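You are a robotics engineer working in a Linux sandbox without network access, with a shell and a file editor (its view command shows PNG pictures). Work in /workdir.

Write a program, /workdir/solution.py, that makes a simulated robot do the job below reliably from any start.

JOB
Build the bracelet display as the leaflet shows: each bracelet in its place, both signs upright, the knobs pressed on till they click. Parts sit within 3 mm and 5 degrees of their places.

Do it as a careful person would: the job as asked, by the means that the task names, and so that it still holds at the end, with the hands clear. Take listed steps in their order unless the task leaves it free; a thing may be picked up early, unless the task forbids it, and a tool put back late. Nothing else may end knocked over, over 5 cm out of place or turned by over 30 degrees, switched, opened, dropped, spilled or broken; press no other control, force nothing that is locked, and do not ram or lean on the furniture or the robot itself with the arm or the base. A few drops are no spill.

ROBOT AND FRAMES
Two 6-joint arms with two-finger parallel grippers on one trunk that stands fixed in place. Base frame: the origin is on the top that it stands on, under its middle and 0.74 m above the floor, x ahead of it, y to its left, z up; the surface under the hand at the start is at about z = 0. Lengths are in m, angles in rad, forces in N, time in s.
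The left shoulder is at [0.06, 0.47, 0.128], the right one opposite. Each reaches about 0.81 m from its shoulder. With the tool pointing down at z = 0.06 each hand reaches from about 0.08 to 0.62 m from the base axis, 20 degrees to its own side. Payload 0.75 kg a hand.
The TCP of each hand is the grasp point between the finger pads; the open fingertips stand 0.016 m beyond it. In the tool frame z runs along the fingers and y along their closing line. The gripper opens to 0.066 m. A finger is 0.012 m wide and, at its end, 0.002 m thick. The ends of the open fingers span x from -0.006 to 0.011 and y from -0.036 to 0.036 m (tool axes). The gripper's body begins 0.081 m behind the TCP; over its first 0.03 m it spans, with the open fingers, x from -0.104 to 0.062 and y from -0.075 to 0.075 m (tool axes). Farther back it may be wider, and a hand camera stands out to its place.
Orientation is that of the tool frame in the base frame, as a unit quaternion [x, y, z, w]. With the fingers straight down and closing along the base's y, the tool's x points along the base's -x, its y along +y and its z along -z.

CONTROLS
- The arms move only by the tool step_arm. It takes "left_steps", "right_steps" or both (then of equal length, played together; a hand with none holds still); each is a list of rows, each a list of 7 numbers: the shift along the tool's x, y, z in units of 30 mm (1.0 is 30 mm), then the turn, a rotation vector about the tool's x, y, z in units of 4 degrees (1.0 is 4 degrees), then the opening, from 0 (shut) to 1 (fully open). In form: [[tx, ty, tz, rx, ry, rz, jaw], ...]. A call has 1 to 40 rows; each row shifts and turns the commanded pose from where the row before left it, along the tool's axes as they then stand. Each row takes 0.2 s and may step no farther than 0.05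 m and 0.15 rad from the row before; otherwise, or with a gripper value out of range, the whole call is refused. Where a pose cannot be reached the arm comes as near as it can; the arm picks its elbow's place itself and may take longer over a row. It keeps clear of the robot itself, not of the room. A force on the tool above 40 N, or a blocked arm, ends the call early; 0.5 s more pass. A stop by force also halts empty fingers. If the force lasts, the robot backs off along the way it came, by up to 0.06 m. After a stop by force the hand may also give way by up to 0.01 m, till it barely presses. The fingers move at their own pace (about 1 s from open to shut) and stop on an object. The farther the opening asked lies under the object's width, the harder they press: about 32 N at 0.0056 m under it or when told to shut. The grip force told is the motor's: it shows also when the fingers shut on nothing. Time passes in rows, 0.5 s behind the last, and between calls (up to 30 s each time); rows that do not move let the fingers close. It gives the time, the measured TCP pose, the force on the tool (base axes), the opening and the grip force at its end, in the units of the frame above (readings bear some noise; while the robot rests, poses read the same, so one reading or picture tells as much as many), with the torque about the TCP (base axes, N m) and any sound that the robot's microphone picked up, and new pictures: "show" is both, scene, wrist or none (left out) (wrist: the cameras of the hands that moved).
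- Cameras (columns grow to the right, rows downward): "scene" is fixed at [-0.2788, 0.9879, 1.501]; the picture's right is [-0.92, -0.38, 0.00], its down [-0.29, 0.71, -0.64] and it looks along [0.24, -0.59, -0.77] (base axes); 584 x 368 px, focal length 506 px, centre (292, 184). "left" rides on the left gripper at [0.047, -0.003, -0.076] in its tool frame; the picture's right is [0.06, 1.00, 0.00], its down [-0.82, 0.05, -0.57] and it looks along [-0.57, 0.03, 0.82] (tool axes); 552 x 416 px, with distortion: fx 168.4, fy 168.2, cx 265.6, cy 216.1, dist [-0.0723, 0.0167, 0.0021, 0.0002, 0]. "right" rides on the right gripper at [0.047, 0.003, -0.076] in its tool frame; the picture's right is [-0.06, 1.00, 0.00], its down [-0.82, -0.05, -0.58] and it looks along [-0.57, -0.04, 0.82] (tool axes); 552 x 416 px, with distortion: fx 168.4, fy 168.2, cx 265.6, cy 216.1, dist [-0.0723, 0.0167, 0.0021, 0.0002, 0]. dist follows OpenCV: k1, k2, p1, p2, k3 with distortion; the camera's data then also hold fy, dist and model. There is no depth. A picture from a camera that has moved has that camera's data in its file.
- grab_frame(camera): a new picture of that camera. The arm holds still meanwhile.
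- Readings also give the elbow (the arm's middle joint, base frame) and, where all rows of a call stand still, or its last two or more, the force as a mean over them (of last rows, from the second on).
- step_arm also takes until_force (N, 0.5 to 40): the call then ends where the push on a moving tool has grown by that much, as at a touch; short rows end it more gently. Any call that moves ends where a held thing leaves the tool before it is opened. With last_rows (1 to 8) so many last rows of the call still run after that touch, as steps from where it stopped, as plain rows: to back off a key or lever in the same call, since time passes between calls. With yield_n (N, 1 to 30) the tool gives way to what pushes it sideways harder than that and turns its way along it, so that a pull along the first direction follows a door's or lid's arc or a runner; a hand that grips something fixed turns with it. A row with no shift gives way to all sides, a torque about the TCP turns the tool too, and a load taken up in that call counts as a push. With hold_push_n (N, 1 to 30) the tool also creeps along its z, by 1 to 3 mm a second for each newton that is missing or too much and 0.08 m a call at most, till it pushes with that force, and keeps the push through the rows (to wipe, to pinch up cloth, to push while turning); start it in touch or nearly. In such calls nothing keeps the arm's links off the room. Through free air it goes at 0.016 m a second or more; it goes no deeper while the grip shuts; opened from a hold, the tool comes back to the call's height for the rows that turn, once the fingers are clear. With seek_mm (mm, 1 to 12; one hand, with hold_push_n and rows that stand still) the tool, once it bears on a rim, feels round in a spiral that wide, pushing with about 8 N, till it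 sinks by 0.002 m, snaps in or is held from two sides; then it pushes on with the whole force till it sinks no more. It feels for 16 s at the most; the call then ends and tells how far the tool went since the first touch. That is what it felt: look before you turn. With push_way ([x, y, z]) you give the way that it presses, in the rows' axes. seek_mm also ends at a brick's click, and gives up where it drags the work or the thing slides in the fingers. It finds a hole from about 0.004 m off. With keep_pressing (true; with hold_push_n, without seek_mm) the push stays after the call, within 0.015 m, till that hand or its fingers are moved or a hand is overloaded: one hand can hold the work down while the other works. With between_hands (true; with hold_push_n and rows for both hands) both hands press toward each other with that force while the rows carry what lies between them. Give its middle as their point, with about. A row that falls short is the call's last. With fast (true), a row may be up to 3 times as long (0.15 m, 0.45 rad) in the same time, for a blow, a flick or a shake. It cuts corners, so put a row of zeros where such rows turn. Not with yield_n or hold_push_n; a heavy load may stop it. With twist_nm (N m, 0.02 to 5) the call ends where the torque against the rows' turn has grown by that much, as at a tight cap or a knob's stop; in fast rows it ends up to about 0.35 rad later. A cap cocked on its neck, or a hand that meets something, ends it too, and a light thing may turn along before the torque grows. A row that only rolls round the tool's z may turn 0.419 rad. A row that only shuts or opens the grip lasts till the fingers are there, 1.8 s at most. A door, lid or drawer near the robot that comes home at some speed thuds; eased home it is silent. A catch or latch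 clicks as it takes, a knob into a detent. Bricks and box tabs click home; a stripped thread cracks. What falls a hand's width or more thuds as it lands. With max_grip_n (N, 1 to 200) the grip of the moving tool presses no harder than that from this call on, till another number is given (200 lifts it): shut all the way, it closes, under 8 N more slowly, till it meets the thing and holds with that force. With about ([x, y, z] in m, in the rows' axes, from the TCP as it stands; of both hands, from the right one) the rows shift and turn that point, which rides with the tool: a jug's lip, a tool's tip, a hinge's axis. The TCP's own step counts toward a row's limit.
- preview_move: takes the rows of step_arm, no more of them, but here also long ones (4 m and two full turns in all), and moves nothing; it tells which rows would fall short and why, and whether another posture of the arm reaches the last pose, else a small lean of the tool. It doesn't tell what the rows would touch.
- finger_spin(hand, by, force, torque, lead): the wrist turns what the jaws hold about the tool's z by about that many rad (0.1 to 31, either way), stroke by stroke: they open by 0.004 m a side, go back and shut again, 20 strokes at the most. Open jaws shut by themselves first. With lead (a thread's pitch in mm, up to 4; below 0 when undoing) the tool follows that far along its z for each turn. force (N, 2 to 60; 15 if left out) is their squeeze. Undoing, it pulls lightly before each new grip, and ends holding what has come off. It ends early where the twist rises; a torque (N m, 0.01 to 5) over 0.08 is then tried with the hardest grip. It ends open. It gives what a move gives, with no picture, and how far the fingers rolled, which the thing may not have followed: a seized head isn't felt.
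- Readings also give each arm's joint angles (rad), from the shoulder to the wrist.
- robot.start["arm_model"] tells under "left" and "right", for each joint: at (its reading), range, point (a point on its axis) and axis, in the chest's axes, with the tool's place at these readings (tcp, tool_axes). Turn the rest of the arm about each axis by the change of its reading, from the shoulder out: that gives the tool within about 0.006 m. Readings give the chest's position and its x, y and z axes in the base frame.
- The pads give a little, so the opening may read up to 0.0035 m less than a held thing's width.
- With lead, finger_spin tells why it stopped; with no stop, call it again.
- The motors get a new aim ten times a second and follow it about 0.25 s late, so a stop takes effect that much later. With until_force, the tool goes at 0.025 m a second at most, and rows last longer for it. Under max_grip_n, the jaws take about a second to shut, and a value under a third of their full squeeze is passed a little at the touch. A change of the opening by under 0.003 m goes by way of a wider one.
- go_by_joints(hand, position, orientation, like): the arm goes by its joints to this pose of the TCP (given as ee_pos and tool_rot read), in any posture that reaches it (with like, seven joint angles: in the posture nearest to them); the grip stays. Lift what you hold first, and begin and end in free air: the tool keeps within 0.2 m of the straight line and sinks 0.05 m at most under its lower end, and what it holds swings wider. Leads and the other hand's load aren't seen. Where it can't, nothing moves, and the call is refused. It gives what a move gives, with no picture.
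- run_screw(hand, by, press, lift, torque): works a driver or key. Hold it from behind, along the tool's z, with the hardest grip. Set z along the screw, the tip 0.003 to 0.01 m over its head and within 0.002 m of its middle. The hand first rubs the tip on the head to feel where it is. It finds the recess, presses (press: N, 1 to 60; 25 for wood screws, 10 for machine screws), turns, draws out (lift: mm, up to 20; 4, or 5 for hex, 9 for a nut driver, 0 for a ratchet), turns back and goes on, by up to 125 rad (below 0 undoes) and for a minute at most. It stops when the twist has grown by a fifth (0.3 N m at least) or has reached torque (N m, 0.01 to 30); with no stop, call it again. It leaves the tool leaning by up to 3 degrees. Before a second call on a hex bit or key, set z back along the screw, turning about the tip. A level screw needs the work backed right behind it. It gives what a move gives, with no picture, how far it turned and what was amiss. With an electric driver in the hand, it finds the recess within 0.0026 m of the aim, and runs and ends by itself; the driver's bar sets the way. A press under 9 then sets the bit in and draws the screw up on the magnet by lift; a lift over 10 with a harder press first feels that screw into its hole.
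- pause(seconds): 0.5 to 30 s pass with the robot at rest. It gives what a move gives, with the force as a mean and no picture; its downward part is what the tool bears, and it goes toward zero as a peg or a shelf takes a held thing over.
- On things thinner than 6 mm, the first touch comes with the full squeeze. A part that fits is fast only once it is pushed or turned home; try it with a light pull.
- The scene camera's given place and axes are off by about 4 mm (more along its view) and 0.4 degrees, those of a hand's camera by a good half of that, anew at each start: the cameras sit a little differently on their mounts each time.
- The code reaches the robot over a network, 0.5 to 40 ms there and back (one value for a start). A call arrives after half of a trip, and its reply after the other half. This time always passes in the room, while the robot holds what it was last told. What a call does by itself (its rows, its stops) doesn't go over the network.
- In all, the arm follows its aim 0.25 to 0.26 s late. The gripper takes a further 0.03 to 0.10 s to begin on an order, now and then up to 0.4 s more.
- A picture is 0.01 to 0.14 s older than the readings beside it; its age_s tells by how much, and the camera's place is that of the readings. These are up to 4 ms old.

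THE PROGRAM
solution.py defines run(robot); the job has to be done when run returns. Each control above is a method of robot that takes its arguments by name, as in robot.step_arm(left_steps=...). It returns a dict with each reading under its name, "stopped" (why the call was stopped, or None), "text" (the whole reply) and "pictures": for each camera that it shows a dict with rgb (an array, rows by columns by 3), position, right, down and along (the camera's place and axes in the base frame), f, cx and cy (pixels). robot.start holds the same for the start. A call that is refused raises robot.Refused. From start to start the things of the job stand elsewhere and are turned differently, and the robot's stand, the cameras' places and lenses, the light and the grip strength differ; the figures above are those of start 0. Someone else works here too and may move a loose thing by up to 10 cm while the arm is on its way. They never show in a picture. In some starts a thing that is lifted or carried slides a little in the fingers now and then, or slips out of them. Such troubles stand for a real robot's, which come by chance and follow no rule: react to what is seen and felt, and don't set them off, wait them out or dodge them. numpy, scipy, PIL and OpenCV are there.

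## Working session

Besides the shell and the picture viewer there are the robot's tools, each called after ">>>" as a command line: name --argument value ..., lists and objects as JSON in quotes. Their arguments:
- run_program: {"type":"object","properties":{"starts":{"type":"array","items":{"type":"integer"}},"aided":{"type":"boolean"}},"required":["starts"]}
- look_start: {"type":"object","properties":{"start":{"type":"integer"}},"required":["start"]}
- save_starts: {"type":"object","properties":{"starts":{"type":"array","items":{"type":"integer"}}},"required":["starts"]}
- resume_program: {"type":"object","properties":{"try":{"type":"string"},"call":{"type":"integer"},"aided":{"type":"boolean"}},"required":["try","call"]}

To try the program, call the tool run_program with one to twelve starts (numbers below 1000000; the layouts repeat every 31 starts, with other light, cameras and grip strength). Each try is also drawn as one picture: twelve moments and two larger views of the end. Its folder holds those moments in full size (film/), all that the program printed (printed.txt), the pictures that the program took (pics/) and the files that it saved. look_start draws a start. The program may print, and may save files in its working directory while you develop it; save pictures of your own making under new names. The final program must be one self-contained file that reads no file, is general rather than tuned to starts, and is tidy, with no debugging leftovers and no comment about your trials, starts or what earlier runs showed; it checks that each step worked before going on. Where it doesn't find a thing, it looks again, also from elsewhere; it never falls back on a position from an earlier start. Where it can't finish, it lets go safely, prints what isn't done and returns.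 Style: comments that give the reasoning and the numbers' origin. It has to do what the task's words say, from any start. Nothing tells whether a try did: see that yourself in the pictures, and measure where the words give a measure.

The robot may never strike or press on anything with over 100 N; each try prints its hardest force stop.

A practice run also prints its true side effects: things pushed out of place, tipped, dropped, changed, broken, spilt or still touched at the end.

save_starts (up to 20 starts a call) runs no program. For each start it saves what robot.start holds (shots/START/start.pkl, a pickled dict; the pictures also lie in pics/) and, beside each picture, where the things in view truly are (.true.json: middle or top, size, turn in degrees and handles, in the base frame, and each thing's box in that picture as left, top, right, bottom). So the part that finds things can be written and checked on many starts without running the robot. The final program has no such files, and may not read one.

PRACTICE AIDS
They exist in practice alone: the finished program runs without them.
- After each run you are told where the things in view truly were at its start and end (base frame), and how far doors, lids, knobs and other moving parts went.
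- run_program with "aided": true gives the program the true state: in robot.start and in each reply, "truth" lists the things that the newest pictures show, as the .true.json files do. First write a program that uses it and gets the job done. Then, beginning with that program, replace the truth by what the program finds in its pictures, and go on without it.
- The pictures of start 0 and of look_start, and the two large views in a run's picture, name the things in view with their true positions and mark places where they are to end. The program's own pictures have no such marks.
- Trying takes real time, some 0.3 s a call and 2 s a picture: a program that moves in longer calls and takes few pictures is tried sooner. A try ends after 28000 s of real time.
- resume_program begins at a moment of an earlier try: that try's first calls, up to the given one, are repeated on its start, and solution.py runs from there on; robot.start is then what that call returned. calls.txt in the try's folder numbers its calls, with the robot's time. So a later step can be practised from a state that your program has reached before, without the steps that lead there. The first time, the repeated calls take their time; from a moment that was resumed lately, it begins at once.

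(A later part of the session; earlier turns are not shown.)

```bash
cd /workdir; ls; ls runs | tail -15; wc -l src/*.py
```

```text
build.py
dev
mk.sh
mont.py
pics
runs
shots
show.sh
solution.py
src
src_v1
src_v10
src_v11
src_v12
src_v13
src_v2
src_v3
src_v4
src_v5
src_v6
src_v7
src_v8
src_v9
start0
tmp
051_start276
052_start276
053_start276
054_start281
055_start275
056_start275
056_start282
056_start283
056_start285
056_start286
056_start287
056_start289
056_start291
056_start306
056_start337
   143 src/10_core.py
   270 src/20_pictures.py
   142 src/22_ringfit.py
   478 src/25_parts.py
   210 src/30_arm.py
   101 src/40_calibration.py
   214 src/50_world.py
   173 src/60_eyes.py
   370 src/70_job.py
  2101 total
```

```bash
cd /workdir; cat src/25_parts.py
```

```text
# ------------------------------------------------------------------ the parts (mm; measured in pictures)

WALNUT = Paint([(-1.7, -0.55), (0.07, 0.45), (-0.08, 0.4)])
BEECH = Paint([(-0.9, -0.1), (0.12, 0.35), (0.25, 0.6)])
BRASS = Paint([(-1.3, -0.2), (0.12, 0.3), (0.65, 1.5)], fringe=1.0)      # at its rim it mirrors what is behind it
BLACK = Paint([(-3, -1.0), (-0.15, 0.1), (-0.3, 0.1)])
CREAM = Paint([(-0.8, 0.4), (0.0, 0.15), (0.02, 0.25)])
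TABLE = Paint([(-0.5, 0.5), (-0.06, 0.06), (-0.12, 0.1)])
CORDS = {"purple": Paint([(-1.8, -0.5), (0.12, 0.4), (-0.8, -0.33)]), "teal": Paint([(-1.8, -0.6), (-1.1, -0.35), (-0.7, -0.2)]),
         "pink": Paint([(-1.3, -0.2), (0.45, 0.9), (-0.12, 0.06)]), "yellow": Paint([(-1.5, -0.4), (0.05, 0.2), (0.6, 1.5)]),
         "grey": Paint([(-1.2, -0.6), (-0.09, 0), (-0.2, -0.03)], rough=True),
         "white": Paint([(-0.4, 0.1), (-0.06, 0.02), (-0.1, 0.02)], rough=True)}


def rectangle(length, width, band=0, middle=0):
    """A stencil's area: a rectangle, or a band round it."""
    def area(x, y):
        beyond = np.maximum(np.abs(x - middle) - length / 2, np.abs(y) - width / 2)
        return (beyond > 0) & (beyond < band) if band else beyond < 0
    return area


def annuli(*bounds):
    return lambda x, y: np.any([(np.hypot(x, y) >= inner) & (np.hypot(x, y) < outer) for inner, outer in bounds], axis=0)


class Solid:
    """A block or a round post to keep clear of, as it stands in its thing's axes."""

    def __init__(self, low, high, length=0, width=0, radius=0, x=0, y=0, lean=0):
        self.pose = turn(1, lean) @ shift(x * MM, y * MM, (low + high) / 2 * MM)
        self.half, self.radius = np.array([length, width, high - low]) / 2 * MM, radius * MM
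        ends = (low - high) / 2, (high - low) / 2
        self.hull = apply(self.pose, lathe([(radius, z) for z in ends], 12) if radius else
                          box((-length / 2, length / 2), (-width / 2, width / 2), ends))

    def distance(self, pose, points):
        beyond = np.abs(apply(inverse(pose @ self.pose), points)) - self.half
        x, y, z = beyond[..., 0], beyond[..., 1], beyond[..., 2]
        side = np.hypot(np.maximum(x, 0), np.maximum(y, 0)) + np.minimum(np.maximum(x, y), 0) - self.radius
        return np.hypot(np.maximum(side, 0), np.maximum(z, 0)) + np.minimum(np.maximum(side, z), 0)

    def balls(self):
        """Balls (x, y, z, radius) that fill it, well enough."""
        half = self.half + [self.radius, self.radius, 0]
        radius = max(half.min(), 6 * MM)
        axes = [np.linspace(-reach, reach, int(np.ceil(1.3 * reach / radius)) + 1) for reach in np.maximum(half - radius, 0)]
        centres = apply(self.pose, np.array(list(itertools.product(*axes))))
        return np.c_[centres, np.full(len(centres), radius)]


# Spreads for Fit: a thing that is where it should be; one that lies flat somewhere near; one that may lie anyhow;
# one that is seen by an arm which isn't calibrated yet.
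SNUG = [1.5 * MM, 1.5 * MM, 0.5 * MM, 0.003, 0.003, 0.02]
LEVEL = [10 * MM, 10 * MM, 0.7 * MM, 0.004, 0.004, 0.15]
LOOSE = [10 * MM] * 3 + [0.15] * 3
FREE = [30 * MM] * 3 + [0.1] * 3


def plainest(fits):
    """Of fits with more and more freedom, a freer one counts only if it explains clearly more of the outline."""
    for rank, fit in enumerate(fits):
        fit.support -= 0.07 * rank
    return max(fits, key=lambda fit: fit.support)


class Thing:
    """Something on the table. Its origin is the middle of its underside; its pose is None while it is not known."""

    yaws = [0.0]
    spreads = [LEVEL]

    def __init__(self, name):
        self.name, self.pose, self.mounted = name, None, False
        self.last_seen = None      # where to begin looking for it

    def hull(self):
        return [solid.hull for solid in self.solids]

    def patterns(self):
        """What to search for: stencils, and the yaws at which they are tried."""
        return [(self.stencils, self.yaws)]

    def guesses(self, pose):
        """The ways it may lie where the stencils have found it."""
        return [pose]

    def measure(self, views, pose, others, reach, spreads=None):
        """The pose within the reach (m) that fits the pictures best, and its support."""
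        distance = min(np.linalg.norm(view.pose[:3, 3] - pose[:3, 3]) for view in views)
        reach = min(16, reach * views[0].focal[0] / distance)
        axes = flat(*pose[:2, 3], heading(pose), pose[2, 3])
        fit = plainest([Fit(self, pose, views, spread, reach, axes, others) for spread in spreads or self.spreads])
        return fit.pose, fit.support * min(1, fit.shown / 15)

    def recognise(self, views, place, others):
        """Of the ways in which it may lie at this place, the one that fits the pictures best: its pose and support."""
        return max((self.measure(views, guess, others, 12 * MM) for guess in self.guesses(place)), key=lambda fit: fit[1])

    def lose(self):
        if self.pose is not None:
            self.pose, self.last_seen = None, self.pose[:3, 3] * [1, 1, 0]


class Base(Thing):
    """x points to its back; the price slot is at its front."""

    PEGS = [shift(14 * MM, side * 62 * MM, 22 * MM) for side in (1, -1)]      # left and right, as seen from the front
    paint = WALNUT
    faces = [([rounded_box((-60, 60), (-115, 115), (1, 21.2), 3.2)], WALNUT)] + [
        ([apply(peg, lathe([(6, -1), (6, 20), (3.9, 22)], 16))], BEECH) for peg in PEGS]
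    stencils, yaws = [(15, rectangle(112, 222), rectangle(130, 240, 20))], np.arange(0, 180, 6) * DEG
    solids = [Solid(0, 22, 120, 230), Solid(0, 31, 14, 59, x=-44.5)] + [Solid(0, 44, radius=6, x=14, y=y) for y in (62, -62)]

    def guesses(self, pose):
        return [pose, pose @ turn(2, np.pi)]


class Leaflet(Thing):
    """The tent card, which leans back. Its origin lies under its dark print of the display from above."""

    LEAN = 26 * DEG
    paint = WALNUT
    faces = [([apply(turn(1, LEAN), box((0, 0.1), (-65.5, 65.5), (13, 81)))], WALNUT)]
    stencils = [(z, rectangle(6, 125, middle=0.49 * z), lambda x, y, z=z: (np.abs(x - 0.49 * z) < 4) & (np.abs(np.abs(y) - 80) < 10))
                for z in (18, 30, 67)] + [(z, lambda x, y: x > np.inf, rectangle(6, 125, middle=0.49 * z)) for z in (3, 82)]
    yaws = np.arange(-30, 31, 6) * DEG
    solids = [Solid(0, 297, 60, 420, x=30, y=103, lean=LEAN), Solid(0, 150, 100, 420, x=143, y=103)]


class Holder(Thing):
    """The stand in which the two signs come, 30 mm to either side of its middle."""

    SLOTS = {"header sign": shift(0, 30 * MM, 10 * MM), "price sign": shift(0, -30 * MM, 10 * MM)}
    paint = Paint([(-1.3, -0.4), (0.08, 0.3), (0.05, 0.4)])
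    faces = [([box((-42, 42), (-45, 45), (0, 7))], paint), ([box((-35, 35), (28.5, 31.5), (10, 60))], BLACK)]
    stencils, yaws = [(7, rectangle(78, 84), rectangle(92, 98, 15))], np.arange(0, 180, 10) * DEG
    solids = [Solid(0, 19, 84, 90)]

    def guesses(self, pose):
        return [pose @ turn(2, k * np.pi / 2) for k in range(4)]

    def measure(self, views, pose, others, reach, spreads=None):
        """Its outline is much the same every way round. But the header is darker than what shows over the other slot, by about 1."""
        pose, support = super().measure(views, pose, others, reach, spreads)
        face = grid(np.array([-20, 12]) * MM, np.array([21, 36]) * MM, 4 * MM)[..., [0, 2, 1]].reshape(-1, 3)
        faces = apply(pose @ np.array(list(self.SLOTS.values())), face)
        header, price = np.hstack([view.colour(sample(view.rgb, pixels))[:, view.shows(pixels).all(0), 0]
                                   for view in views for pixels in [view.project(faces)]] + [np.zeros((2, 1))]).mean(1)
        return pose, support - 0.3 * max(0.5 - (price - header), 0)


YAWS = np.arange(24) * 15 * DEG


class Grip:
    """A way to hold a part (mm and degrees), at each of the YAWS and leans: the height of the fingertips, the width between
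    them, and how far they open.

    within: how far the hand's yaw may be from the given one, or its opposite. lean: the best, and the scale.
    aside: off the part's middle, along the closing line. beyond: past its middle, the way the fingers point.
    back: the open fingers go down and up this far behind.
    """

    def __init__(self, height, width, opening, yaw=0, within=90, lean=(0, 35), leans=range(-36, 49, 12), aside=0, beyond=0, back=0):
        self.height, self.width, self.opening, self.back = height * MM, width * MM, opening * MM, back * MM
        self.leans, self.pinch = np.array(leans), width < 5      # what is that thin swivels between the pads
        tips = flat(0, 0, YAWS[:, None], self.height) @ shift(np.sign(leans) * beyond * MM, aside * MM)
        self.grasps, self.approaches = (tips @ shift(-behind) @ turn(1, np.pi - self.leans * DEG) @ shift(*-TIP)
                                        for behind in (0, self.back))
        askew = np.abs(wrap(2 * (YAWS[:, None] - yaw * DEG))) / 2 / DEG
        self.dislike = np.where(askew < within + 1, ((self.leans - lean[0]) / lean[1]) ** 2, np.inf)


# On the table the hand can lean from -39 degrees (its housing) to 51 (its camera): just a quarter turn. These are its leans to
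# the axis of a fallen part: two for standing it up, two for laying it down if it is on its head, the rest for carrying it as it is.
TIPPING = [-39, 51, -129, 141, -65, 65, -90, 90, -165, 165]


class Part(Thing):
    """A thing that is to be mounted. place: its pose in the base's axes. depth: how far it goes down into or over what takes it."""

    seated_spreads = [SNUG, LOOSE]
    turns = range(24)      # by which steps of 15 degrees it may be turned in its place
    share = 0.7            # of the task's allowance, which it may use up at first
    home = 6.5 * MM        # at this height over its seat it is past the last edge at which it may catch
    astray = 4 * MM        # how far beside its way in it may come to rest
    slots = None           # if it can't stand on the table: where on the base it may be set down on its way
    falls = []             # if it can be stood up again: its poses over the origin when it is on its side, and on its head

    def __init__(self, name, place, depth):
        super().__init__(name)
        self.place, self.depth = place, depth * MM
        self.taken_from, self.times_fitted = None, 0
        self.failed = []      # the grasps with which something went wrong

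    def bounds(self):
        points = apply(self.pose, np.vstack(self.hull()))
        return points.min(0), points.max(0)

    def on_base(self):
        return self.bounds()[0][2] > 15 * MM

    def fallen(self):
        return tilt(self.pose) > 60 * DEG

    def propped(self, pose, others):
        """The pose tipped up until the part is clear of the low things that it reaches over, with its middle as low as can be.
        None if it is clear as it is: an overlap of under 3 mm may be the measure's error."""
        points = np.mgrid[-84:85:3, -33:34:3, 0:97:3].reshape(3, -1).T * MM
        points = apply(pose, points[np.min([solid.distance(np.eye(4), points) for solid in self.solids], 0) < 0.1 * MM])
        ground, middle = np.zeros(len(points)), points.mean(0)
        for other, solid in ((other, solid) for other in others for solid in other.solids):
            if (top := apply(other.pose, solid.hull)[:, 2].max()) < 35 * MM:      # the base's rails end at 31 mm
                over = solid.distance(other.pose, points * [1, 1, 0] + (top - 5 * MM) * UP) < -3 * MM
                ground = np.maximum(ground, top * over)
        if not ((ground > 0) & (points[:, 2] < ground - 3 * MM)).any():
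            return None
        lifts = np.c_[(points - middle)[:, :2], np.ones(len(points))]      # of each point, by the slopes and the middle's rise
        x, y, z = linprog([0, 0, 1], -lifts, points[:, 2] - ground, bounds=[(-0.7, 0.7)] * 2 + [(None, None)]).x
        return nudged(shift(*middle), np.array([0, 0, z, y, -x, 0])) @ shift(*-middle) @ pose

    def recognise(self, views, place, others):
        """If it has been dropped, it may lean on the base or on another part. From above that hardly shows, but the overlap does."""
        pose, support = super().recognise(views, place, others)
        propped = None if self.taken_from is None else self.propped(pose, others)
        return (pose, support) if propped is None else self.measure(views, propped, others, 8 * MM)

    def rise(self, grip):
        """How far the hand rises from the grasp: till the fingertips are 25 mm over the part, and till it is off its seat."""
        over = self.bounds()[1][2] + 25 * MM - apply(self.pose, grip.height * UP)[2]
        return max(over, self.on_base() * (self.depth + 20 * MM))

    def in_place(self, base):
        """Whether it is within the task's 3 mm and 5 degrees. After its first two fittings, the room that is left for
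        the measure's error is given up bit by bit."""
        share = np.interp(self.times_fitted, [2, 5], [self.share, 1])
        off, ways = inverse(base @ self.place) @ self.pose, len(self.turns)
        askew = wrap(heading(off) * ways) / ways if ways < len(YAWS) else 0
        return np.linalg.norm(off[:3, 3]) < share * 3 * MM and np.hypot(tilt(off), askew) < share * 5 * DEG

    def measure_held(self, view, held, others, lifted):
        """Its pose in the tool's axes. One picture hardly tells its distance; but before it is lifted its height is known, and
        afterwards it can only slide down or up between the pads, and swivel."""
        x, _, z = view.tool[2, :3]
        plumb = view.tool @ shift(*TIP) @ turn(1, np.arctan2(x, z))
        spread = [0.4 * MM, 0.3 * MM, 3 * MM, 0.01, 0.08, 0.01] if lifted else [1.5 * MM, 0.5 * MM, 0.5 * MM, 0.01, 0.02, 0.02]
        fit = Fit(self, view.tool @ held, [view], spread, 14 if lifted else 8, plumb)
        return inverse(view.tool) @ fit.pose if fit.support > 0.4 else held


class Roll(Part):
    grips = [Grip(50, 36, 58, lean=(24, 24))]      # leaning, the camera sees past it to the peg
    paint = BEECH
    faces = [([lathe([(18, 0), (18, 69), (12.3, 76)]), lathe([(4.9, 76), (4.9, 86.3)], 16),
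               lathe([(3.4, 86), (3.4, 95), (1.5, 97)], 16)], BEECH)]
    stencils = [(z, annuli((0, 15)), annuli((24, 36))) for z in (10, 35, 60)]
    solids = [Solid(0, 75, radius=18), Solid(0, 97, radius=5)]
    falls = [shift(-38 * MM, 0, 18 * MM) @ turn(1, np.pi / 2)]
    tipping = [Grip(40, 36, opening, leans=TIPPING, beyond=4) for opening in (60, 44)]
    # In slices as high as a bracelet, since only those above a bracelet can hide it.
    HULL = [lathe([(18, z), (18, z + 18)]) for z in (0, 18, 36)] + [lathe([(18, 54), (18, 69), (12.3, 76)])] + faces[0][0][1:]

    def __init__(self, peg):
        super().__init__("display roll", peg, 22)

    def hull(self):
        return self.HULL

    def patterns(self):
        on_side = [(18, rectangle(66, 30), rectangle(115, 50, 12))], YAWS[:12]
        return super().patterns() + [on_side] * (self.taken_from is not None)

    def guesses(self, pose):
        return [pose] + [pose @ turn(2, yaw) @ self.falls[0] for yaw in (0, np.pi) if self.taken_from is not None]

    def measure(self, views, pose, others, reach, spreads=None):
        """On its side, four fifths of its outline fit with its ends swapped; so each look from two sides tries that too."""
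        swapped = [pose @ shift(z=76 * MM) @ turn(0, np.pi)] * int(len(views) > 1 and tilt(pose) > 45 * DEG)
        return max((Thing.measure(self, views, way, others, reach, spreads) for way in [pose] + swapped), key=lambda fit: fit[1])


class Bracelet(Part):
    """x points to its knot."""

    # From outside, where the open fingers barely pass, and not on the knot; or, to get it out of a corner, by its cord.
    # There the inner finger's back would come down on the cord if it leant by more than 24 degrees.
    grips = [Grip(4, 62, 66, within=45, back=22),
             *(Grip(6, 8, 26, within=60, leans=range(-24, 25, 12), aside=aside) for aside in (27, -27))]
    grips[0].dislike[::2] += 2      # to the pads it has twelve corners, one at the knot; held by two of them it may turn
    turns = [0]
    stencils = [(9, annuli((24, 30)), annuli((0, 14), (40, 48)))]
    solids = [Solid(0, 18, radius=32), Solid(3, 15, radius=6, x=33)]
    HULL = hoop([(22, 0), (22, 18), (33, 18), (33, 0)], 12) + [solids[1].hull]

    def __init__(self, colour, peg, layer, knot):
        low = 18 * layer
        super().__init__(colour + " bracelet", peg @ flat(0, 0, (180 + knot) * DEG, low * MM), 97 - low)
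        self.paint, self.braid = CORDS[colour], None
        self.share = (0.45, 0.55, 0.7)[layer]      # the lower ones may yet be dragged by a millimetre when the next is set right
        self.faces = [(RING, self.paint)]

    def hull(self):
        return self.HULL

    def measure(self, views, pose, others, reach, spreads=None):
        found, clearness = fit_ring(views, pose, self.paint, others, reach)
        # On the display its knot is half hidden among others: a small turn is the measure's error, a large one a mistake.
        if spreads is self.seated_spreads and not 7 * DEG < abs(heading(inverse(pose) @ found)) < 25 * DEG:
            found[:3, :3] = pose[:3, :3]
        if spreads in (self.spreads, self.seated_spreads):      # these looks are from above
            found = fit_waves(views, found, others)
        circle = apply(found, lathe([(27, 9), (27, 15)], 60))
        shade = 0 if spreads is None else 1      # in a search it has to be told from the others; later the hand's shadow is on it
        matches = np.concatenate([view.read(self.paint.map(view, shade), pixels[view.shows(pixels, view.covered(others), circle[:, 2])])
                                  for view in views for pixels in [view.project(circle)]] + [[0]])
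        # Only its better lit half tells its colour. Shadows on the bare table are up to 0.55 clear, bracelets 0.85 or more.
        return found, np.mean(matches[matches >= np.median(matches)]) * np.clip((clearness - 0.5) / 0.35, 0, 1)

    def measure_held(self, view, held, others, lifted):
        """From so near its outline is too ragged to go by; its pattern tells how it has slid."""
        if lifted:
            slid, likeness = self.braid.follow(view, others)
            held = slid if likeness > 0.4 else held
        self.braid = Braid(view, held, others)
        return held


class Bar(Part):
    """x runs along it. It is held by the rails on its top, so that the fingers stay clear of whatever it lies on. They open
    less than it is wide, and go right down to its top: the rails are only 11 mm high, and it may slide by 8."""

    PLACE, SLOT = (flat(14 * MM, 0, np.pi / 2, z * MM) for z in (100, 110))
    grips, turns = [Grip(8.5, 13, 23, within=0, lean=(0, 17))], [0, 12]
    paint = WALNUT
    faces = [([box((-82.5, 82.5), y, (0, 7.7)) for y in ((-14.1, -6), (6, 14.1))] + [box((-39, 39), (-6.7, 6.7), (7, 18.7))]
              + [box(x, (-7, 7), (0, 7.7)) for x in ((-82.5, -68), (-56, 56), (68, 82.5))]
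              + [piece + [x * MM, 0, 0] for x in (-62, 62) for piece in hoop([(5.5, 0), (5.5, 7.7), (9, 7.7), (9, 0)], 10)], WALNUT)]
    stencils, yaws = [(12, rectangle(156, 22), rectangle(175, 40, 12))], np.arange(0, 180, 4) * DEG
    solids = [Solid(0, 8, 165, 28.4), Solid(0, 19, 78, 13.4)]
    spreads = [LOOSE]
    astray = 2.2 * MM      # it catches on the pins' steps, and there it has only so much play

    def __init__(self):
        super().__init__("top bar", self.PLACE, 19)

    def guesses(self, pose):
        """It may lie flat, or lean on its rest along its length or across."""
        return [pose @ shift(z=7 * MM) @ turn(0, roll * DEG) @ turn(1, pitch * DEG)
                for roll, pitch in ((0, 0), (0, 10), (0, -10), (30, 0), (-30, 0))]


class Underside(Thing):
    """The flat side of a knob, with its hole. It may be anything from dark to glaring."""

    paint = Paint([(-2, 0.6), (0, 0.3), (0.3, 1.6)])
    faces = [([lathe([(11, 0), (11, 0.1)])], paint), ([lathe([(3.6, 0), (3.6, 0.1)], 16)], Paint([(-3, -1), (0, 0.4), (0.2, 1.6)]))]


class Knob(Part):
    grips = [Grip(4, 22, 40, lean=(-24, 24))]      # at this lean the camera is straight above it
    paint, home = BRASS, 4 * MM
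    faces = [([lathe([(11, 0), (11, 14), (9, 18), (6.3, 21)])], BRASS)]
    stencils = [(10, annuli((0, 9)), annuli((17, 26)))]
    solids = [Solid(0, 21, radius=11)]
    falls = [shift(-10 * MM, 0, 11 * MM) @ turn(1, np.pi / 2), shift(z=21 * MM) @ turn(1, np.pi)]
    tipping = [Grip(7, 22, opening, leans=TIPPING, beyond=3) for opening in (44, 30)]

    def __init__(self, peg):
        super().__init__("brass knob", peg @ shift(z=88 * MM), 9)

    def hull(self):
        return self.faces[0][0]

    def guesses(self, pose):
        fallen = [turn(2, yaw) @ self.falls[0] for yaw in YAWS[::2]] + self.falls[1:]
        return [pose] + [pose @ way for way in fallen if self.taken_from is not None]

    def measure(self, views, pose, others, reach, spreads=None):
        """On its head, its dome mirrors the table and fades from sight. But then its hole shows, darker than the face by 0.85
        or more; a dome's middle is never darker by 0.3. It may lean by 22 degrees, on a facet of its dome."""
        if tilt(pose) < 120 * DEG:
            return super().measure(views, pose, others, reach, spreads)
        pose, _ = Underside(self.name).measure(views, pose, others, reach, [LEVEL, LOOSE] if len(views) > 1 else spreads)
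        circles = apply(pose, lathe([(7, 0), (1.8, 0)], 12)).reshape(2, 12, 3)
        face, hole = np.mean([view.colour(sample(view.rgb, view.project(circles)))[..., 0] for view in views], (0, 2))
        return pose, min(face - hole, 1)

    def in_place(self, base):
        """Only its click tells that it is on."""
        return self.mounted

    def measure_held(self, view, held, others, lifted):
        """Its rim fades into what is behind it, but the middle of its yellow is sure. A later slide doesn't show from above."""
        around, pose = grid([-16 * MM] * 2, [16.1 * MM] * 2, 0.5 * MM), view.tool @ held
        for _ in range(0 if lifted or self.fallen() else 3):
            yellow = view.colour(sample(view.rgb, view.project(apply(pose, 10 * MM * UP) + around)))[..., 2]
            pose = shift(*np.average(around, (0, 1), np.clip(yellow - 0.35, 1e-6, 0.3))) @ pose
        return inverse(view.tool) @ pose


class Sign(Part):
    """It stands upright, with x along its width. Both of its sides are printed. It is held by its edges, if the fingers
    open that far, or by its faces."""

    turns = [0, 12]
    home = 5.5 * MM      # a slot's rails are 9 mm high, the stops at its ends 6 mm
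    spreads = [[3 * MM, 3 * MM, 0.7 * MM, 0.005, 0.005, 0.05], LOOSE]
    seated_spreads = [[2 * MM, 0.7 * MM, 0.7 * MM, 0.01, 0.003, 0.01]]

    def __init__(self, name, place, length, height, paint, slots):
        super().__init__(name, place, 9)
        self.paint, self.slots, self.slots_in_turn = paint, slots, itertools.cycle([*slots, place, None])
        self.grips = [Grip(height - 20, length, length + 12, 90, 0)] * (length < 53) + [Grip(height - 18, 3, 18, within=0)]
        self.faces = [([box((-length / 2, length / 2), (-1.5, 1.5), (0, height))], paint)]
        self.solids, self.size = [Solid(0, height, length, 3)], np.array([length, height]) * MM
        self.middle = shift(z=(height / 2 + 3) * MM)      # of what a slot's rails leave in sight
        self.lettering = None                             # as it is seen in the holder

    def face(self, pose, margin=0):
        """Rows of points, half a millimetre apart, on its printed part and a margin round that."""
        half = self.size / 2 - 7 * MM + margin
        return apply(pose, grid(-half, half, 0.5 * MM)[..., [0, 2, 1]])

    def read(self, view, middle, margin=0):
        """The fine light and dark of its face, in the order of reading; and whether that is along x (1) or against it (-1)."""
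        way = int(np.sign(apply(inverse(middle), view.pose[:3, 3])[1]))
        bright = view.colour(sample(view.rgb, view.project(self.face(middle, margin))))[:, ::way, 0]
        return cv2.GaussianBlur(bright, (0, 0), 2) - cv2.GaussianBlur(bright, (0, 0), 6), way

    def find_lettering(self, view, level):
        """Where its lettering shows near this pose: the correlation, the slant, and how far it is off along x."""
        margin, found = np.array([12, 7]) * MM, []
        for slant in np.arange(-10, 11) * DEG:
            face, way = self.read(view, level @ self.middle @ turn(1, slant), margin)
            _, likeness, _, (column, _) = cv2.minMaxLoc(cv2.matchTemplate(face, self.lettering, cv2.TM_CCOEFF_NORMED))
            found.append((likeness, slant, way * (column * 0.5 * MM - margin[0])))
        return max(found)

    def measure(self, views, pose, others, reach, spreads=None):
        """Once it has been handled, it may have a corner on a slot's stop, which slants it by 5 degrees or more; and it may lean on
        a rail by 4 to 7. An empty slot has edges too, but there the lettering correlates by under 0.45, on the sign by over 0.7."""
        if len(views) == 1 or self.taken_from is None:
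            pose, support = super().measure(views, pose, others, reach, spreads)
            if len(views) > 1:      # the first of two is of its face
                self.lettering, _ = self.read(views[0], pose @ self.middle)
            return pose, support
        half = self.size[0] / 2
        level = flat(*pose[:2, 3], heading(pose), pose[2, 3] - abs(pose[2, 0]) * half)
        likeness, slant, off = self.find_lettering(views[0], level)
        slant *= abs(slant) > 2.5 * DEG
        pose = level @ shift(off, 0, abs(slant) * half) @ self.middle @ turn(1, slant) @ inverse(self.middle)
        fits = [Thing.measure(self, views, pose @ turn(0, lean * DEG), others, reach, spreads) + (lean,) for lean in (0, 6, -6)]
        pose, support, _ = max(fits, key=lambda fit: fit[1] - 0.007 * abs(fit[2]))
        return pose, min(likeness, support + 0.1)      # against the table, half of its outline may fade away

    def in_place(self, base):
        """Level in its slot, it is between the stops, which leave it 1 mm of play. If it leans, its top is over 3 mm aside."""
        off = inverse(base @ self.place) @ self.pose
        return abs(off[2, 0]) < 3 * DEG and abs(apply(off, self.size[1] * UP)[1]) < 2.7 * MM

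    def measure_held(self, view, held, others, lifted):
        """Seen edge-on, a false edge would pass for a slide or a turn. A real slide is felt in the slot."""
        return held if lifted else super().measure_held(view, held, others, lifted)


def parts_in_order():
    """The leaflet's steps 2 to 8. Its knots point to the front, turned by so many degrees to the right."""
    left, right = Base.PEGS
    return [Roll(left), Roll(right),
            Bracelet("purple", left, 0, 25), Bracelet("teal", right, 0, -25),
            Bracelet("pink", left, 1, 0), Bracelet("yellow", right, 1, 0),
            Bracelet("white", left, 2, -25), Bracelet("grey", right, 2, 25),
            Bar(), Knob(left), Knob(right),
            Sign("price sign", flat(-44.5 * MM, 0, np.pi / 2, 22 * MM), 50, 40, CREAM, [Bar.SLOT]),
            Sign("header sign", Bar.SLOT, 70, 50, BLACK, [])]
```

```bash
cd /workdir; cat src/70_job.py
```

```text
# ------------------------------------------------------------------ the job

class Job(Eyes):
    """Mounts one part after the other."""

    ATTEMPTS = 24      # a knob that has dropped and lies askew may take a dozen looks and carries
    dropped = False    # whether a part has fallen from the fingers since the bracelets on the display were measured

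    def see_base(self, views):
        """Measure the base anew, with the rolls and the bar on it: it may have been shifted, and the calibration is a millimetre or
        two out in some postures. The last picture sets its pose; the cameras of the others are put right by it."""
        others = self.world.known(self.base)
        riders = [part for part in self.parts if part.mounted and isinstance(part, (Roll, Bar))]
        level = flat(*self.base.pose[:2, 3], heading(self.base.pose))
        spread = [5 * MM, 5 * MM, 2 * MM, 0.005, 0.005, 0.02]
        fits = [(view, Fit(self.base, level, [view], spread, 18, others=others, riders=riders)) for view in views]
        fits = [(view, fit.pose) for view, fit in fits if fit.support > 0.6 and fit.shown > 20]
        if fits:
            self.locate(self.base, fits[-1][1])
        for view, pose in fits:
            view.pose, view.covers = self.base.pose @ inverse(pose) @ view.pose, {}
        return bool(fits)

    def chase_base(self, arm):
        """Look round for the base, which isn't where it was; from high enough to be clear of the display, wherever that is."""
        before, self.base.last_seen = self.base.pose, self.base.pose[:3, 3]
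        found = self.look_around(self.base, arm, 0.22)
        if self.base.pose[:3, 0] @ before[:3, 0] < 0:      # with its pegs covered it looks the same both ways round
            self.locate(self.base, self.base.pose @ turn(2, np.pi))
        return found

    def seat(self, part):
        """The place or the spare slot on the base in which the part is, if any."""
        for seat in [part.place, *(part.slots or [])]:
            if np.linalg.norm((self.base.pose @ seat - part.pose)[:3, 3]) < 15 * MM:
                return seat

    def see_part(self, part, views, reach, spreads, enough=0.5):
        """Measure a part that isn't held. Gives the step from where it was thought to be."""
        others = self.world.known(part)
        pose, support = part.measure(views, part.pose, others, reach, spreads)
        # From afar a knob looks much the same however it lies; so does the bar, flat, rolled or shifted along its length.
        # A wrong way fits under 0.9.
        if support < 0.9 and isinstance(part, (Knob, Bar)) and spreads is part.spreads:
            spot = apply(pose, 10 * MM * UP)[:2]
            places = [flat(*spot, heading(pose), 22 * MM * part.on_base())]
            if isinstance(part, Bar) and not part.on_base():
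                places += [place for _, place in search(views, part.paint, part.stencils, part.yaws, spot - 0.1, spot + 0.1, others, 1)]
            pose, support = max([(pose, support)] + [part.recognise(views, place, others) for place in places], key=lambda fit: fit[1])
        if support < enough:
            part.lose()
            raise Interrupted("it isn't where it was")
        change, part.pose = difference(pose, part.pose), pose
        return change

    def see_held(self, move, lifted=True):
        """Check that the part is still in the fingers, and measure how it sits there."""
        arm, part = move.arm, move.arm.part
        if not self.holds(move):
            raise Interrupted("it isn't in the fingers")
        view = arm.look()
        arm.held = part.measure_held(view, arm.held, self.world.known(part), lifted)
        part.pose = view.tool @ arm.held
        return view

    @staticmethod
    def holds(move):
        """The pads give by up to 3.5 mm; shut on nothing, the opening reads under 0.5 mm."""
        return move.arm.part is not None and abs(move.arm.opening - move.grip.width) < 5 * MM and move.arm.opening > 0.7 * MM

    def examine(self, part, move):
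        """Measure the part from two sides. False if it lies otherwise than the move was planned for."""
        arm, grip, point, seated = move.arm, move.grip, part.pose[:3, 3], self.seat(part) is not None
        hover = shift(z=part.rise(grip)) @ part.pose @ move.approach
        if isinstance(part, Sign):      # its height and tilt show only in its face
            facing = min(wrap(heading(part.pose) - self.bearing(arm, point) + np.array([0.5, -0.5]) * np.pi) / DEG, key=abs)
            bearings = facing + np.array([0, 20, -20, 180, 160, 200])
            corners = part.face(part.pose @ part.middle)[[0, 0, -1, -1], [0, -1, 0, -1]]
            poses = [self.vantage(arm, point + 0.02 * UP, bearings, 40, [0, 45, -45, 90, -90], shown=corners), hover]
        elif not isinstance(part, Bracelet):
            sides = hover @ shift(0, np.array([-60, 60, -35, 35]) * MM, -30 * MM)
            costs = self.world.cost(arm, sides, grip.opening) + [0, 0, 1, 1]
            poses = [sides[costs.argmin()] if costs.min() < np.inf else None, hover]
        elif seated:      # the roll hides its far half
            poses = [self.vantage(arm, point, side * np.array([70, 45, 20]), 20, side * np.array([70, 115, 25]), 0.14)
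                     for side in (1, -1)]
        else:             # straight from above its knot shows best, and an error in the camera's height does no harm
            poses = [self.vantage(arm, point, 0, 0, [0, 45, -45, 90, -90])]
        views = [view for pose in poses for view in self.look_from(arm, pose)] or self.look_from(arm, hover)
        if len(views) < (2 if isinstance(part, Sign) else 1):
            raise Interrupted("no clear view of it")
        if seated and not self.see_base(views) and self.chase_base(arm):
            return False
        change = self.see_part(part, views, 6 * MM if seated else 12 * MM, part.seated_spreads if seated else part.spreads)
        part.mounted = seated and part.in_place(self.base.pose)
        return np.linalg.norm(change[:3]) < 15 * MM and np.linalg.norm(change[3:]) < 12 * DEG

    def take(self, part, move):
        """Go down round the part, and shut the fingers on it."""
        arm, grip, pose = move.arm, move.grip, part.pose
        rise = part.rise(grip)
        self.travel(arm, shift(z=rise) @ pose @ move.approach)
        arm.settle(shift(z=rise - 18 * MM) @ pose @ move.approach)
        # A last look tells whether things have stayed put; the grasp goes by the better measure from before.
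        view = arm.look()
        if part.on_base():
            self.see_base([view])
            pose = part.pose
        else:      # across the view, postures differ by up to 4.5 mm in where they show a thing
            change = self.see_part(part, [view], 10 * MM, [SNUG], 0.3)
            if np.linalg.norm(np.cross(change[:3], unit(pose[:3, 3] - view.pose[:3, 3]))) > 5.5 * MM:
                raise Interrupted("it has been moved")
        part.pose = part.taken_from = pose
        for stop in (move.approach, move.grasp) if grip.back else (move.grasp,):
            arm.follow(arm.line(pose @ stop, 6 * MM))
            if (arm.tool() - pose @ stop)[2, 3] > 5 * MM or np.linalg.norm(arm.settle(pose @ stop)) > 5 * MM:
                raise Interrupted("the fingers are held up")
        held = inverse(arm.tool()) @ pose
        held[1, 3] -= apply(held @ move.grasp, TIP)[1]      # the fingers centre it
        arm.grip(0)
        arm.part, arm.held = part, held
        self.see_held(move, lifted=False)

    def lower(self, arm, goal, height, step=5 * MM):
        """Take the held part to this height over the goal."""
        arm.follow(arm.line(shift(z=height) @ goal @ inverse(arm.held), step))

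    def steady(self, arm, goal, height):
        arm.settle(shift(z=height) @ goal @ inverse(arm.held), arm.held[:3, 3])

    @staticmethod
    def height(arm, goal):
        return (arm.tool() @ arm.held - goal)[2, 3]

    def feel_down(self, arm, goal):
        """Lower the part 5 mm at a time, so that it never presses hard, however it has slid in the fingers. Where it stays
        behind, lift it off, as friction would hold it, and try beside that spot, in a sunflower's spiral, and a little turned."""
        part = arm.part
        while (height := self.height(arm, goal)) > part.home:
            for k in range(16):
                x, y = part.astray * np.sqrt(k / 15) * np.array([np.cos(2.4 * k), np.sin(2.4 * k)])
                heights = height + np.array([3, 3, -1, -5] if k else [-5]) * MM
                arm.follow(arm.solve(goal @ flat(x, y, np.sin(1.7 * k) * DEG, heights) @ inverse(arm.held))[0])
                if self.height(arm, goal) < max(height - 2.5 * MM, part.home):
                    break
            else:
                return False
        return True

    def insert(self, move):
        """Lower the held part into its place; False if it doesn't go home."""
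        slid = move.final and move.grip.pinch
        arm, part, goal = move.arm, move.arm.part, self.base.pose @ move.goal @ shift(-2.5 * MM * slid)
        self.steady(arm, goal, part.depth + 4 * MM)
        if isinstance(part, Bracelet):
            self.lower(arm, goal, 14 * MM, 6 * MM)
            if self.height(arm, goal) > 22 * MM:      # it has caught on the roll
                return False
            self.centre(move)
            return True
        home = self.feel_down(arm, goal)
        if isinstance(part, Knob):
            return self.click(arm, goal)
        if slid:
            self.slide(move, shift(z=max(self.height(arm, goal) - 2.5 * MM, 1.5 * MM)) @ goal, goal[:3, 0])
        elif home:
            self.lower(arm, goal, 0)
        return home or isinstance(part, Sign)      # a slot can't be missed: that sign has slid down in the fingers, and is in

    @staticmethod
    def slide(move, pose, way):
        """Slide a sign from this pose along its slot, off the stop behind it and up against the other. Let go there, it drops in.

        A pinched sign swivels where a corner meets a stop, so that can't be felt. That is why it is always aimed 2.5 mm over
        one stop and then slid; the swivel takes its foot 3 mm farther.
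        """
        arm = move.arm
        tool = shift(*7 * MM * way[:2]) @ pose @ inverse(arm.held)
        arm.follow(arm.line(tool, 2 * MM), still=1)
        if move.grip.pinch:      # in dropping it may come to lean on a rail: a second pinch sets it upright
            arm.grip(8 * MM)
            arm.settle(tool)
            arm.grip(0)

    def centre(self, move):
        """Bring a bracelet round its roll to just over its place. If it touched, it would drag those below along; and it
        may hang up to 6 mm lower than it seems."""
        self.see_held(move)
        self.steady(move.arm, self.base.pose @ move.goal, 6.5 * MM)

    @staticmethod
    def click(arm, goal):
        """Press the knob harder and harder until it is heard to snap on; that takes about 10 N."""
        for force in (0, 4, 8, 12, 16, 20):
            arm.press(goal @ inverse(arm.held), force)
            if any("snap" in sound or "click" in sound for sound in arm.heard):
                arm.part.mounted = True
                arm.press(arm.tool(), 0)
                return True
        return False

    def release(self, move, goal):
        """Let go of the part, which is now at the goal, and rise clear of it."""
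        arm, part = move.arm, move.arm.part
        tool = arm.tool()
        arm.part, part.pose = None, goal
        arm.grip(move.grip.opening)
        back = tool @ inverse(move.grasp) @ move.approach
        if move.grip.back:
            arm.follow(arm.line(shift(z=5 * MM) @ back, 6 * MM))
        arm.follow(arm.line(shift(z=part.rise(move.grip)) @ back, 10 * MM))

    def set_down(self, move, goal):
        """Put the held part down on the table, or back where it was."""
        arm = move.arm
        clear = 20 * MM + (goal[2, 3] > 5 * MM) * arm.part.depth
        self.travel(arm, shift(z=clear) @ goal @ inverse(arm.held))
        self.see_held(move)
        self.steady(arm, goal, clear - 10 * MM)
        self.lower(arm, goal, 0)
        self.release(move, goal)

    def deliver(self, move):
        """Carry the held part to its place and fit it, with the base and the part in one picture."""
        arm, part = move.arm, move.arm.part
        searched = False
        for _ in range(4):
            self.travel(arm, shift(z=part.depth + 20 * MM) @ self.base.pose @ move.goal @ inverse(arm.held))
            if self.see_base([self.see_held(move)]) or searched:
                arm.heard.clear()
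                if self.insert(move):
                    return self.release(move, self.base.pose @ move.goal)
                self.lower(arm, self.base.pose @ move.goal, part.depth + 20 * MM)
                if isinstance(part, Knob):      # it may have tilted in the fingers, which its round outline wouldn't show
                    break
            else:
                searched = self.chase_base(arm)
        raise Interrupted("it doesn't go into its place")

    def carry(self, part, move):
        """Take the held part to the move's goal. If it is only to be set right, a bracelet stays round its roll, and a sign
        that slants stays in its slot."""
        arm, nearly = move.arm, move.final and self.seat(part) is part.place
        off = difference(part.pose, self.base.pose @ part.place)
        if nearly and isinstance(part, Bracelet) and np.linalg.norm(off[3:]) < 20 * DEG:
            self.lower(arm, part.pose, 10 * MM)
            self.centre(move)
            return self.release(move, self.base.pose @ move.goal)
        if nearly and isinstance(part, Sign) and abs(part.pose[2, 0]) > 3 * DEG:
            self.slide(move, part.pose, -np.sign(part.pose[2, 0]) * part.pose[:3, 0])
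            return self.release(move, self.base.pose @ move.goal)
        self.lower(arm, part.pose, part.rise(move.grip), 8 * MM)
        self.see_held(move)
        if move.fitted:
            self.deliver(move)
        else:
            self.set_down(move, move.goal)

    def recover(self, move):
        """After trouble: put back what is still held, or failing that on a free spot, and get the hand clear."""
        arm, part = move.arm, move.arm.part
        for attempt in range(6):
            try:
                if self.holds(move):
                    goal = part.taken_from
                    for spot in self.world.free_spots(part, count=attempt - 1):
                        goal = shift(*(spot - goal[:2, 3]), -apply(goal, np.vstack(part.hull()))[:, 2].min()) @ goal
                    arm.rise(30 * MM)
                    self.set_down(move, goal)
                elif arm.part is not None:
                    arm.part, part.pose, self.dropped = None, arm.tool() @ arm.held, True
                    place = self.base.pose @ part.place
                    if np.linalg.norm((part.pose - place)[:2, 3]) < 15 * MM:      # it may have dropped into its place
                        part.pose = place
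                    else:
                        part.lose()
                arm.grip(max(move.grip.opening, arm.opening))
                return arm.rise(max(0.14 - apply(arm.tool(), TIP)[2], 30 * MM))
            except Interrupted as trouble:
                print(f"  and then: {trouble}")
        raise Interrupted(f"the {arm.side} hand doesn't get clear")

    def seek(self, part):
        """Find a part that is not known or has been lost. A sign is too thin to be searched for, but it can only stand in a
        slot: once it has been handled, those of the display are tried in turn with that of the holder."""
        handled = part.taken_from is not None
        if isinstance(part, Sign) and handled and (slot := next(part.slots_in_turn)) is not None:
            part.pose = self.base.pose @ slot
        elif not self.look_for(self.holder if isinstance(part, Sign) else part):
            if not handled:
                raise Interrupted(f"the {part.name} is not to be found")
            part.pose = self.base.pose @ part.place      # it isn't on the table, so it may have dropped into its place

    def check_stacks(self):
        """A falling part may have knocked the upper bracelet on either roll; till the bar is on, they can be set right."""
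        self.dropped = False
        for part in [part for part in self.parts if part.mounted][-2:]:
            if isinstance(part, Bracelet) and not any(isinstance(other, Bar) and other.mounted for other in self.parts):
                part.mounted = False
                self.mount(part)

    def mount(self, part):
        """Go on until the part is seen in its place; after any trouble, begin again from how things lie then."""
        for _ in range(self.ATTEMPTS):
            if part.pose is None:
                self.seek(part)
            if part.fallen() and not part.falls:
                raise Interrupted(f"the {part.name} has fallen over")
            move = plan(self.world, part, self.base.pose)
            if move.cost == np.inf:
                print(f"{part.name}: no grasp is in reach and clear")
                part.lose()
                continue
            if self.dropped and move.final and not part.on_base():      # by now it is out of their way
                self.check_stacks()
            try:
                self.clear_way(move.arm)
                move.arm.grip(move.grip.opening)
                move.arm.command_known = False      # over a thousand rows, the sum of them drifts by 3 mm
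                if self.examine(part, move) and not part.mounted:
                    self.take(part, move)
                    self.carry(part, move)
                    if move.final and not part.mounted:
                        part.times_fitted += 1
                        self.examine(part, move)
            except Interrupted as trouble:
                print(f"{part.name}: {trouble}")
                part.failed.append(((move.arm, move.grip), move.index))
                self.recover(move)
            if part.mounted:
                return
        raise Interrupted(f"the {part.name} won't go into its place")

    def finish(self):
        """Park the hands. What one of them still holds is first lowered till it rests on something, and let go."""
        for arm in self.arms:
            if arm.part is not None:
                arm.part.pose = arm.tool() @ arm.held
                with contextlib.suppress(Interrupted):      # a stop by force is as good as arriving
                    arm.follow(arm.line(shift(z=-arm.part.bounds()[0][2]) @ arm.tool(), 8 * MM), until_force=15)
                arm.grip(FULL_OPENING)
                arm.part = None
                arm.rise(0.1)
        self.clear_way()

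    def share_out(self):
        """Of two parts that are alike, the one farther left goes to the place farther left."""
        for a, b in itertools.combinations(self.parts, 2):
            if a.name == b.name and a.pose is not None and b.pose is not None:
                if (a.pose[1, 3] > b.pose[1, 3]) != ((self.base.pose @ a.place)[1, 3] > (self.base.pose @ b.place)[1, 3]):
                    a.pose, b.pose = b.pose, a.pose


def run(robot):
    job = Job(robot)
    try:
        job.begin()
        job.share_out()
        for part in job.parts:
            job.mount(part)
    except Interrupted as trouble:
        print(f"Giving up: {trouble}.")
    try:
        job.finish()
    except Interrupted as trouble:
        print(f"The hands could not be parked: {trouble}.")
    missing = [part.name for part in job.parts if not part.mounted]
    print("Not done: " + ", ".join(missing) if missing else "The display is built.")
```

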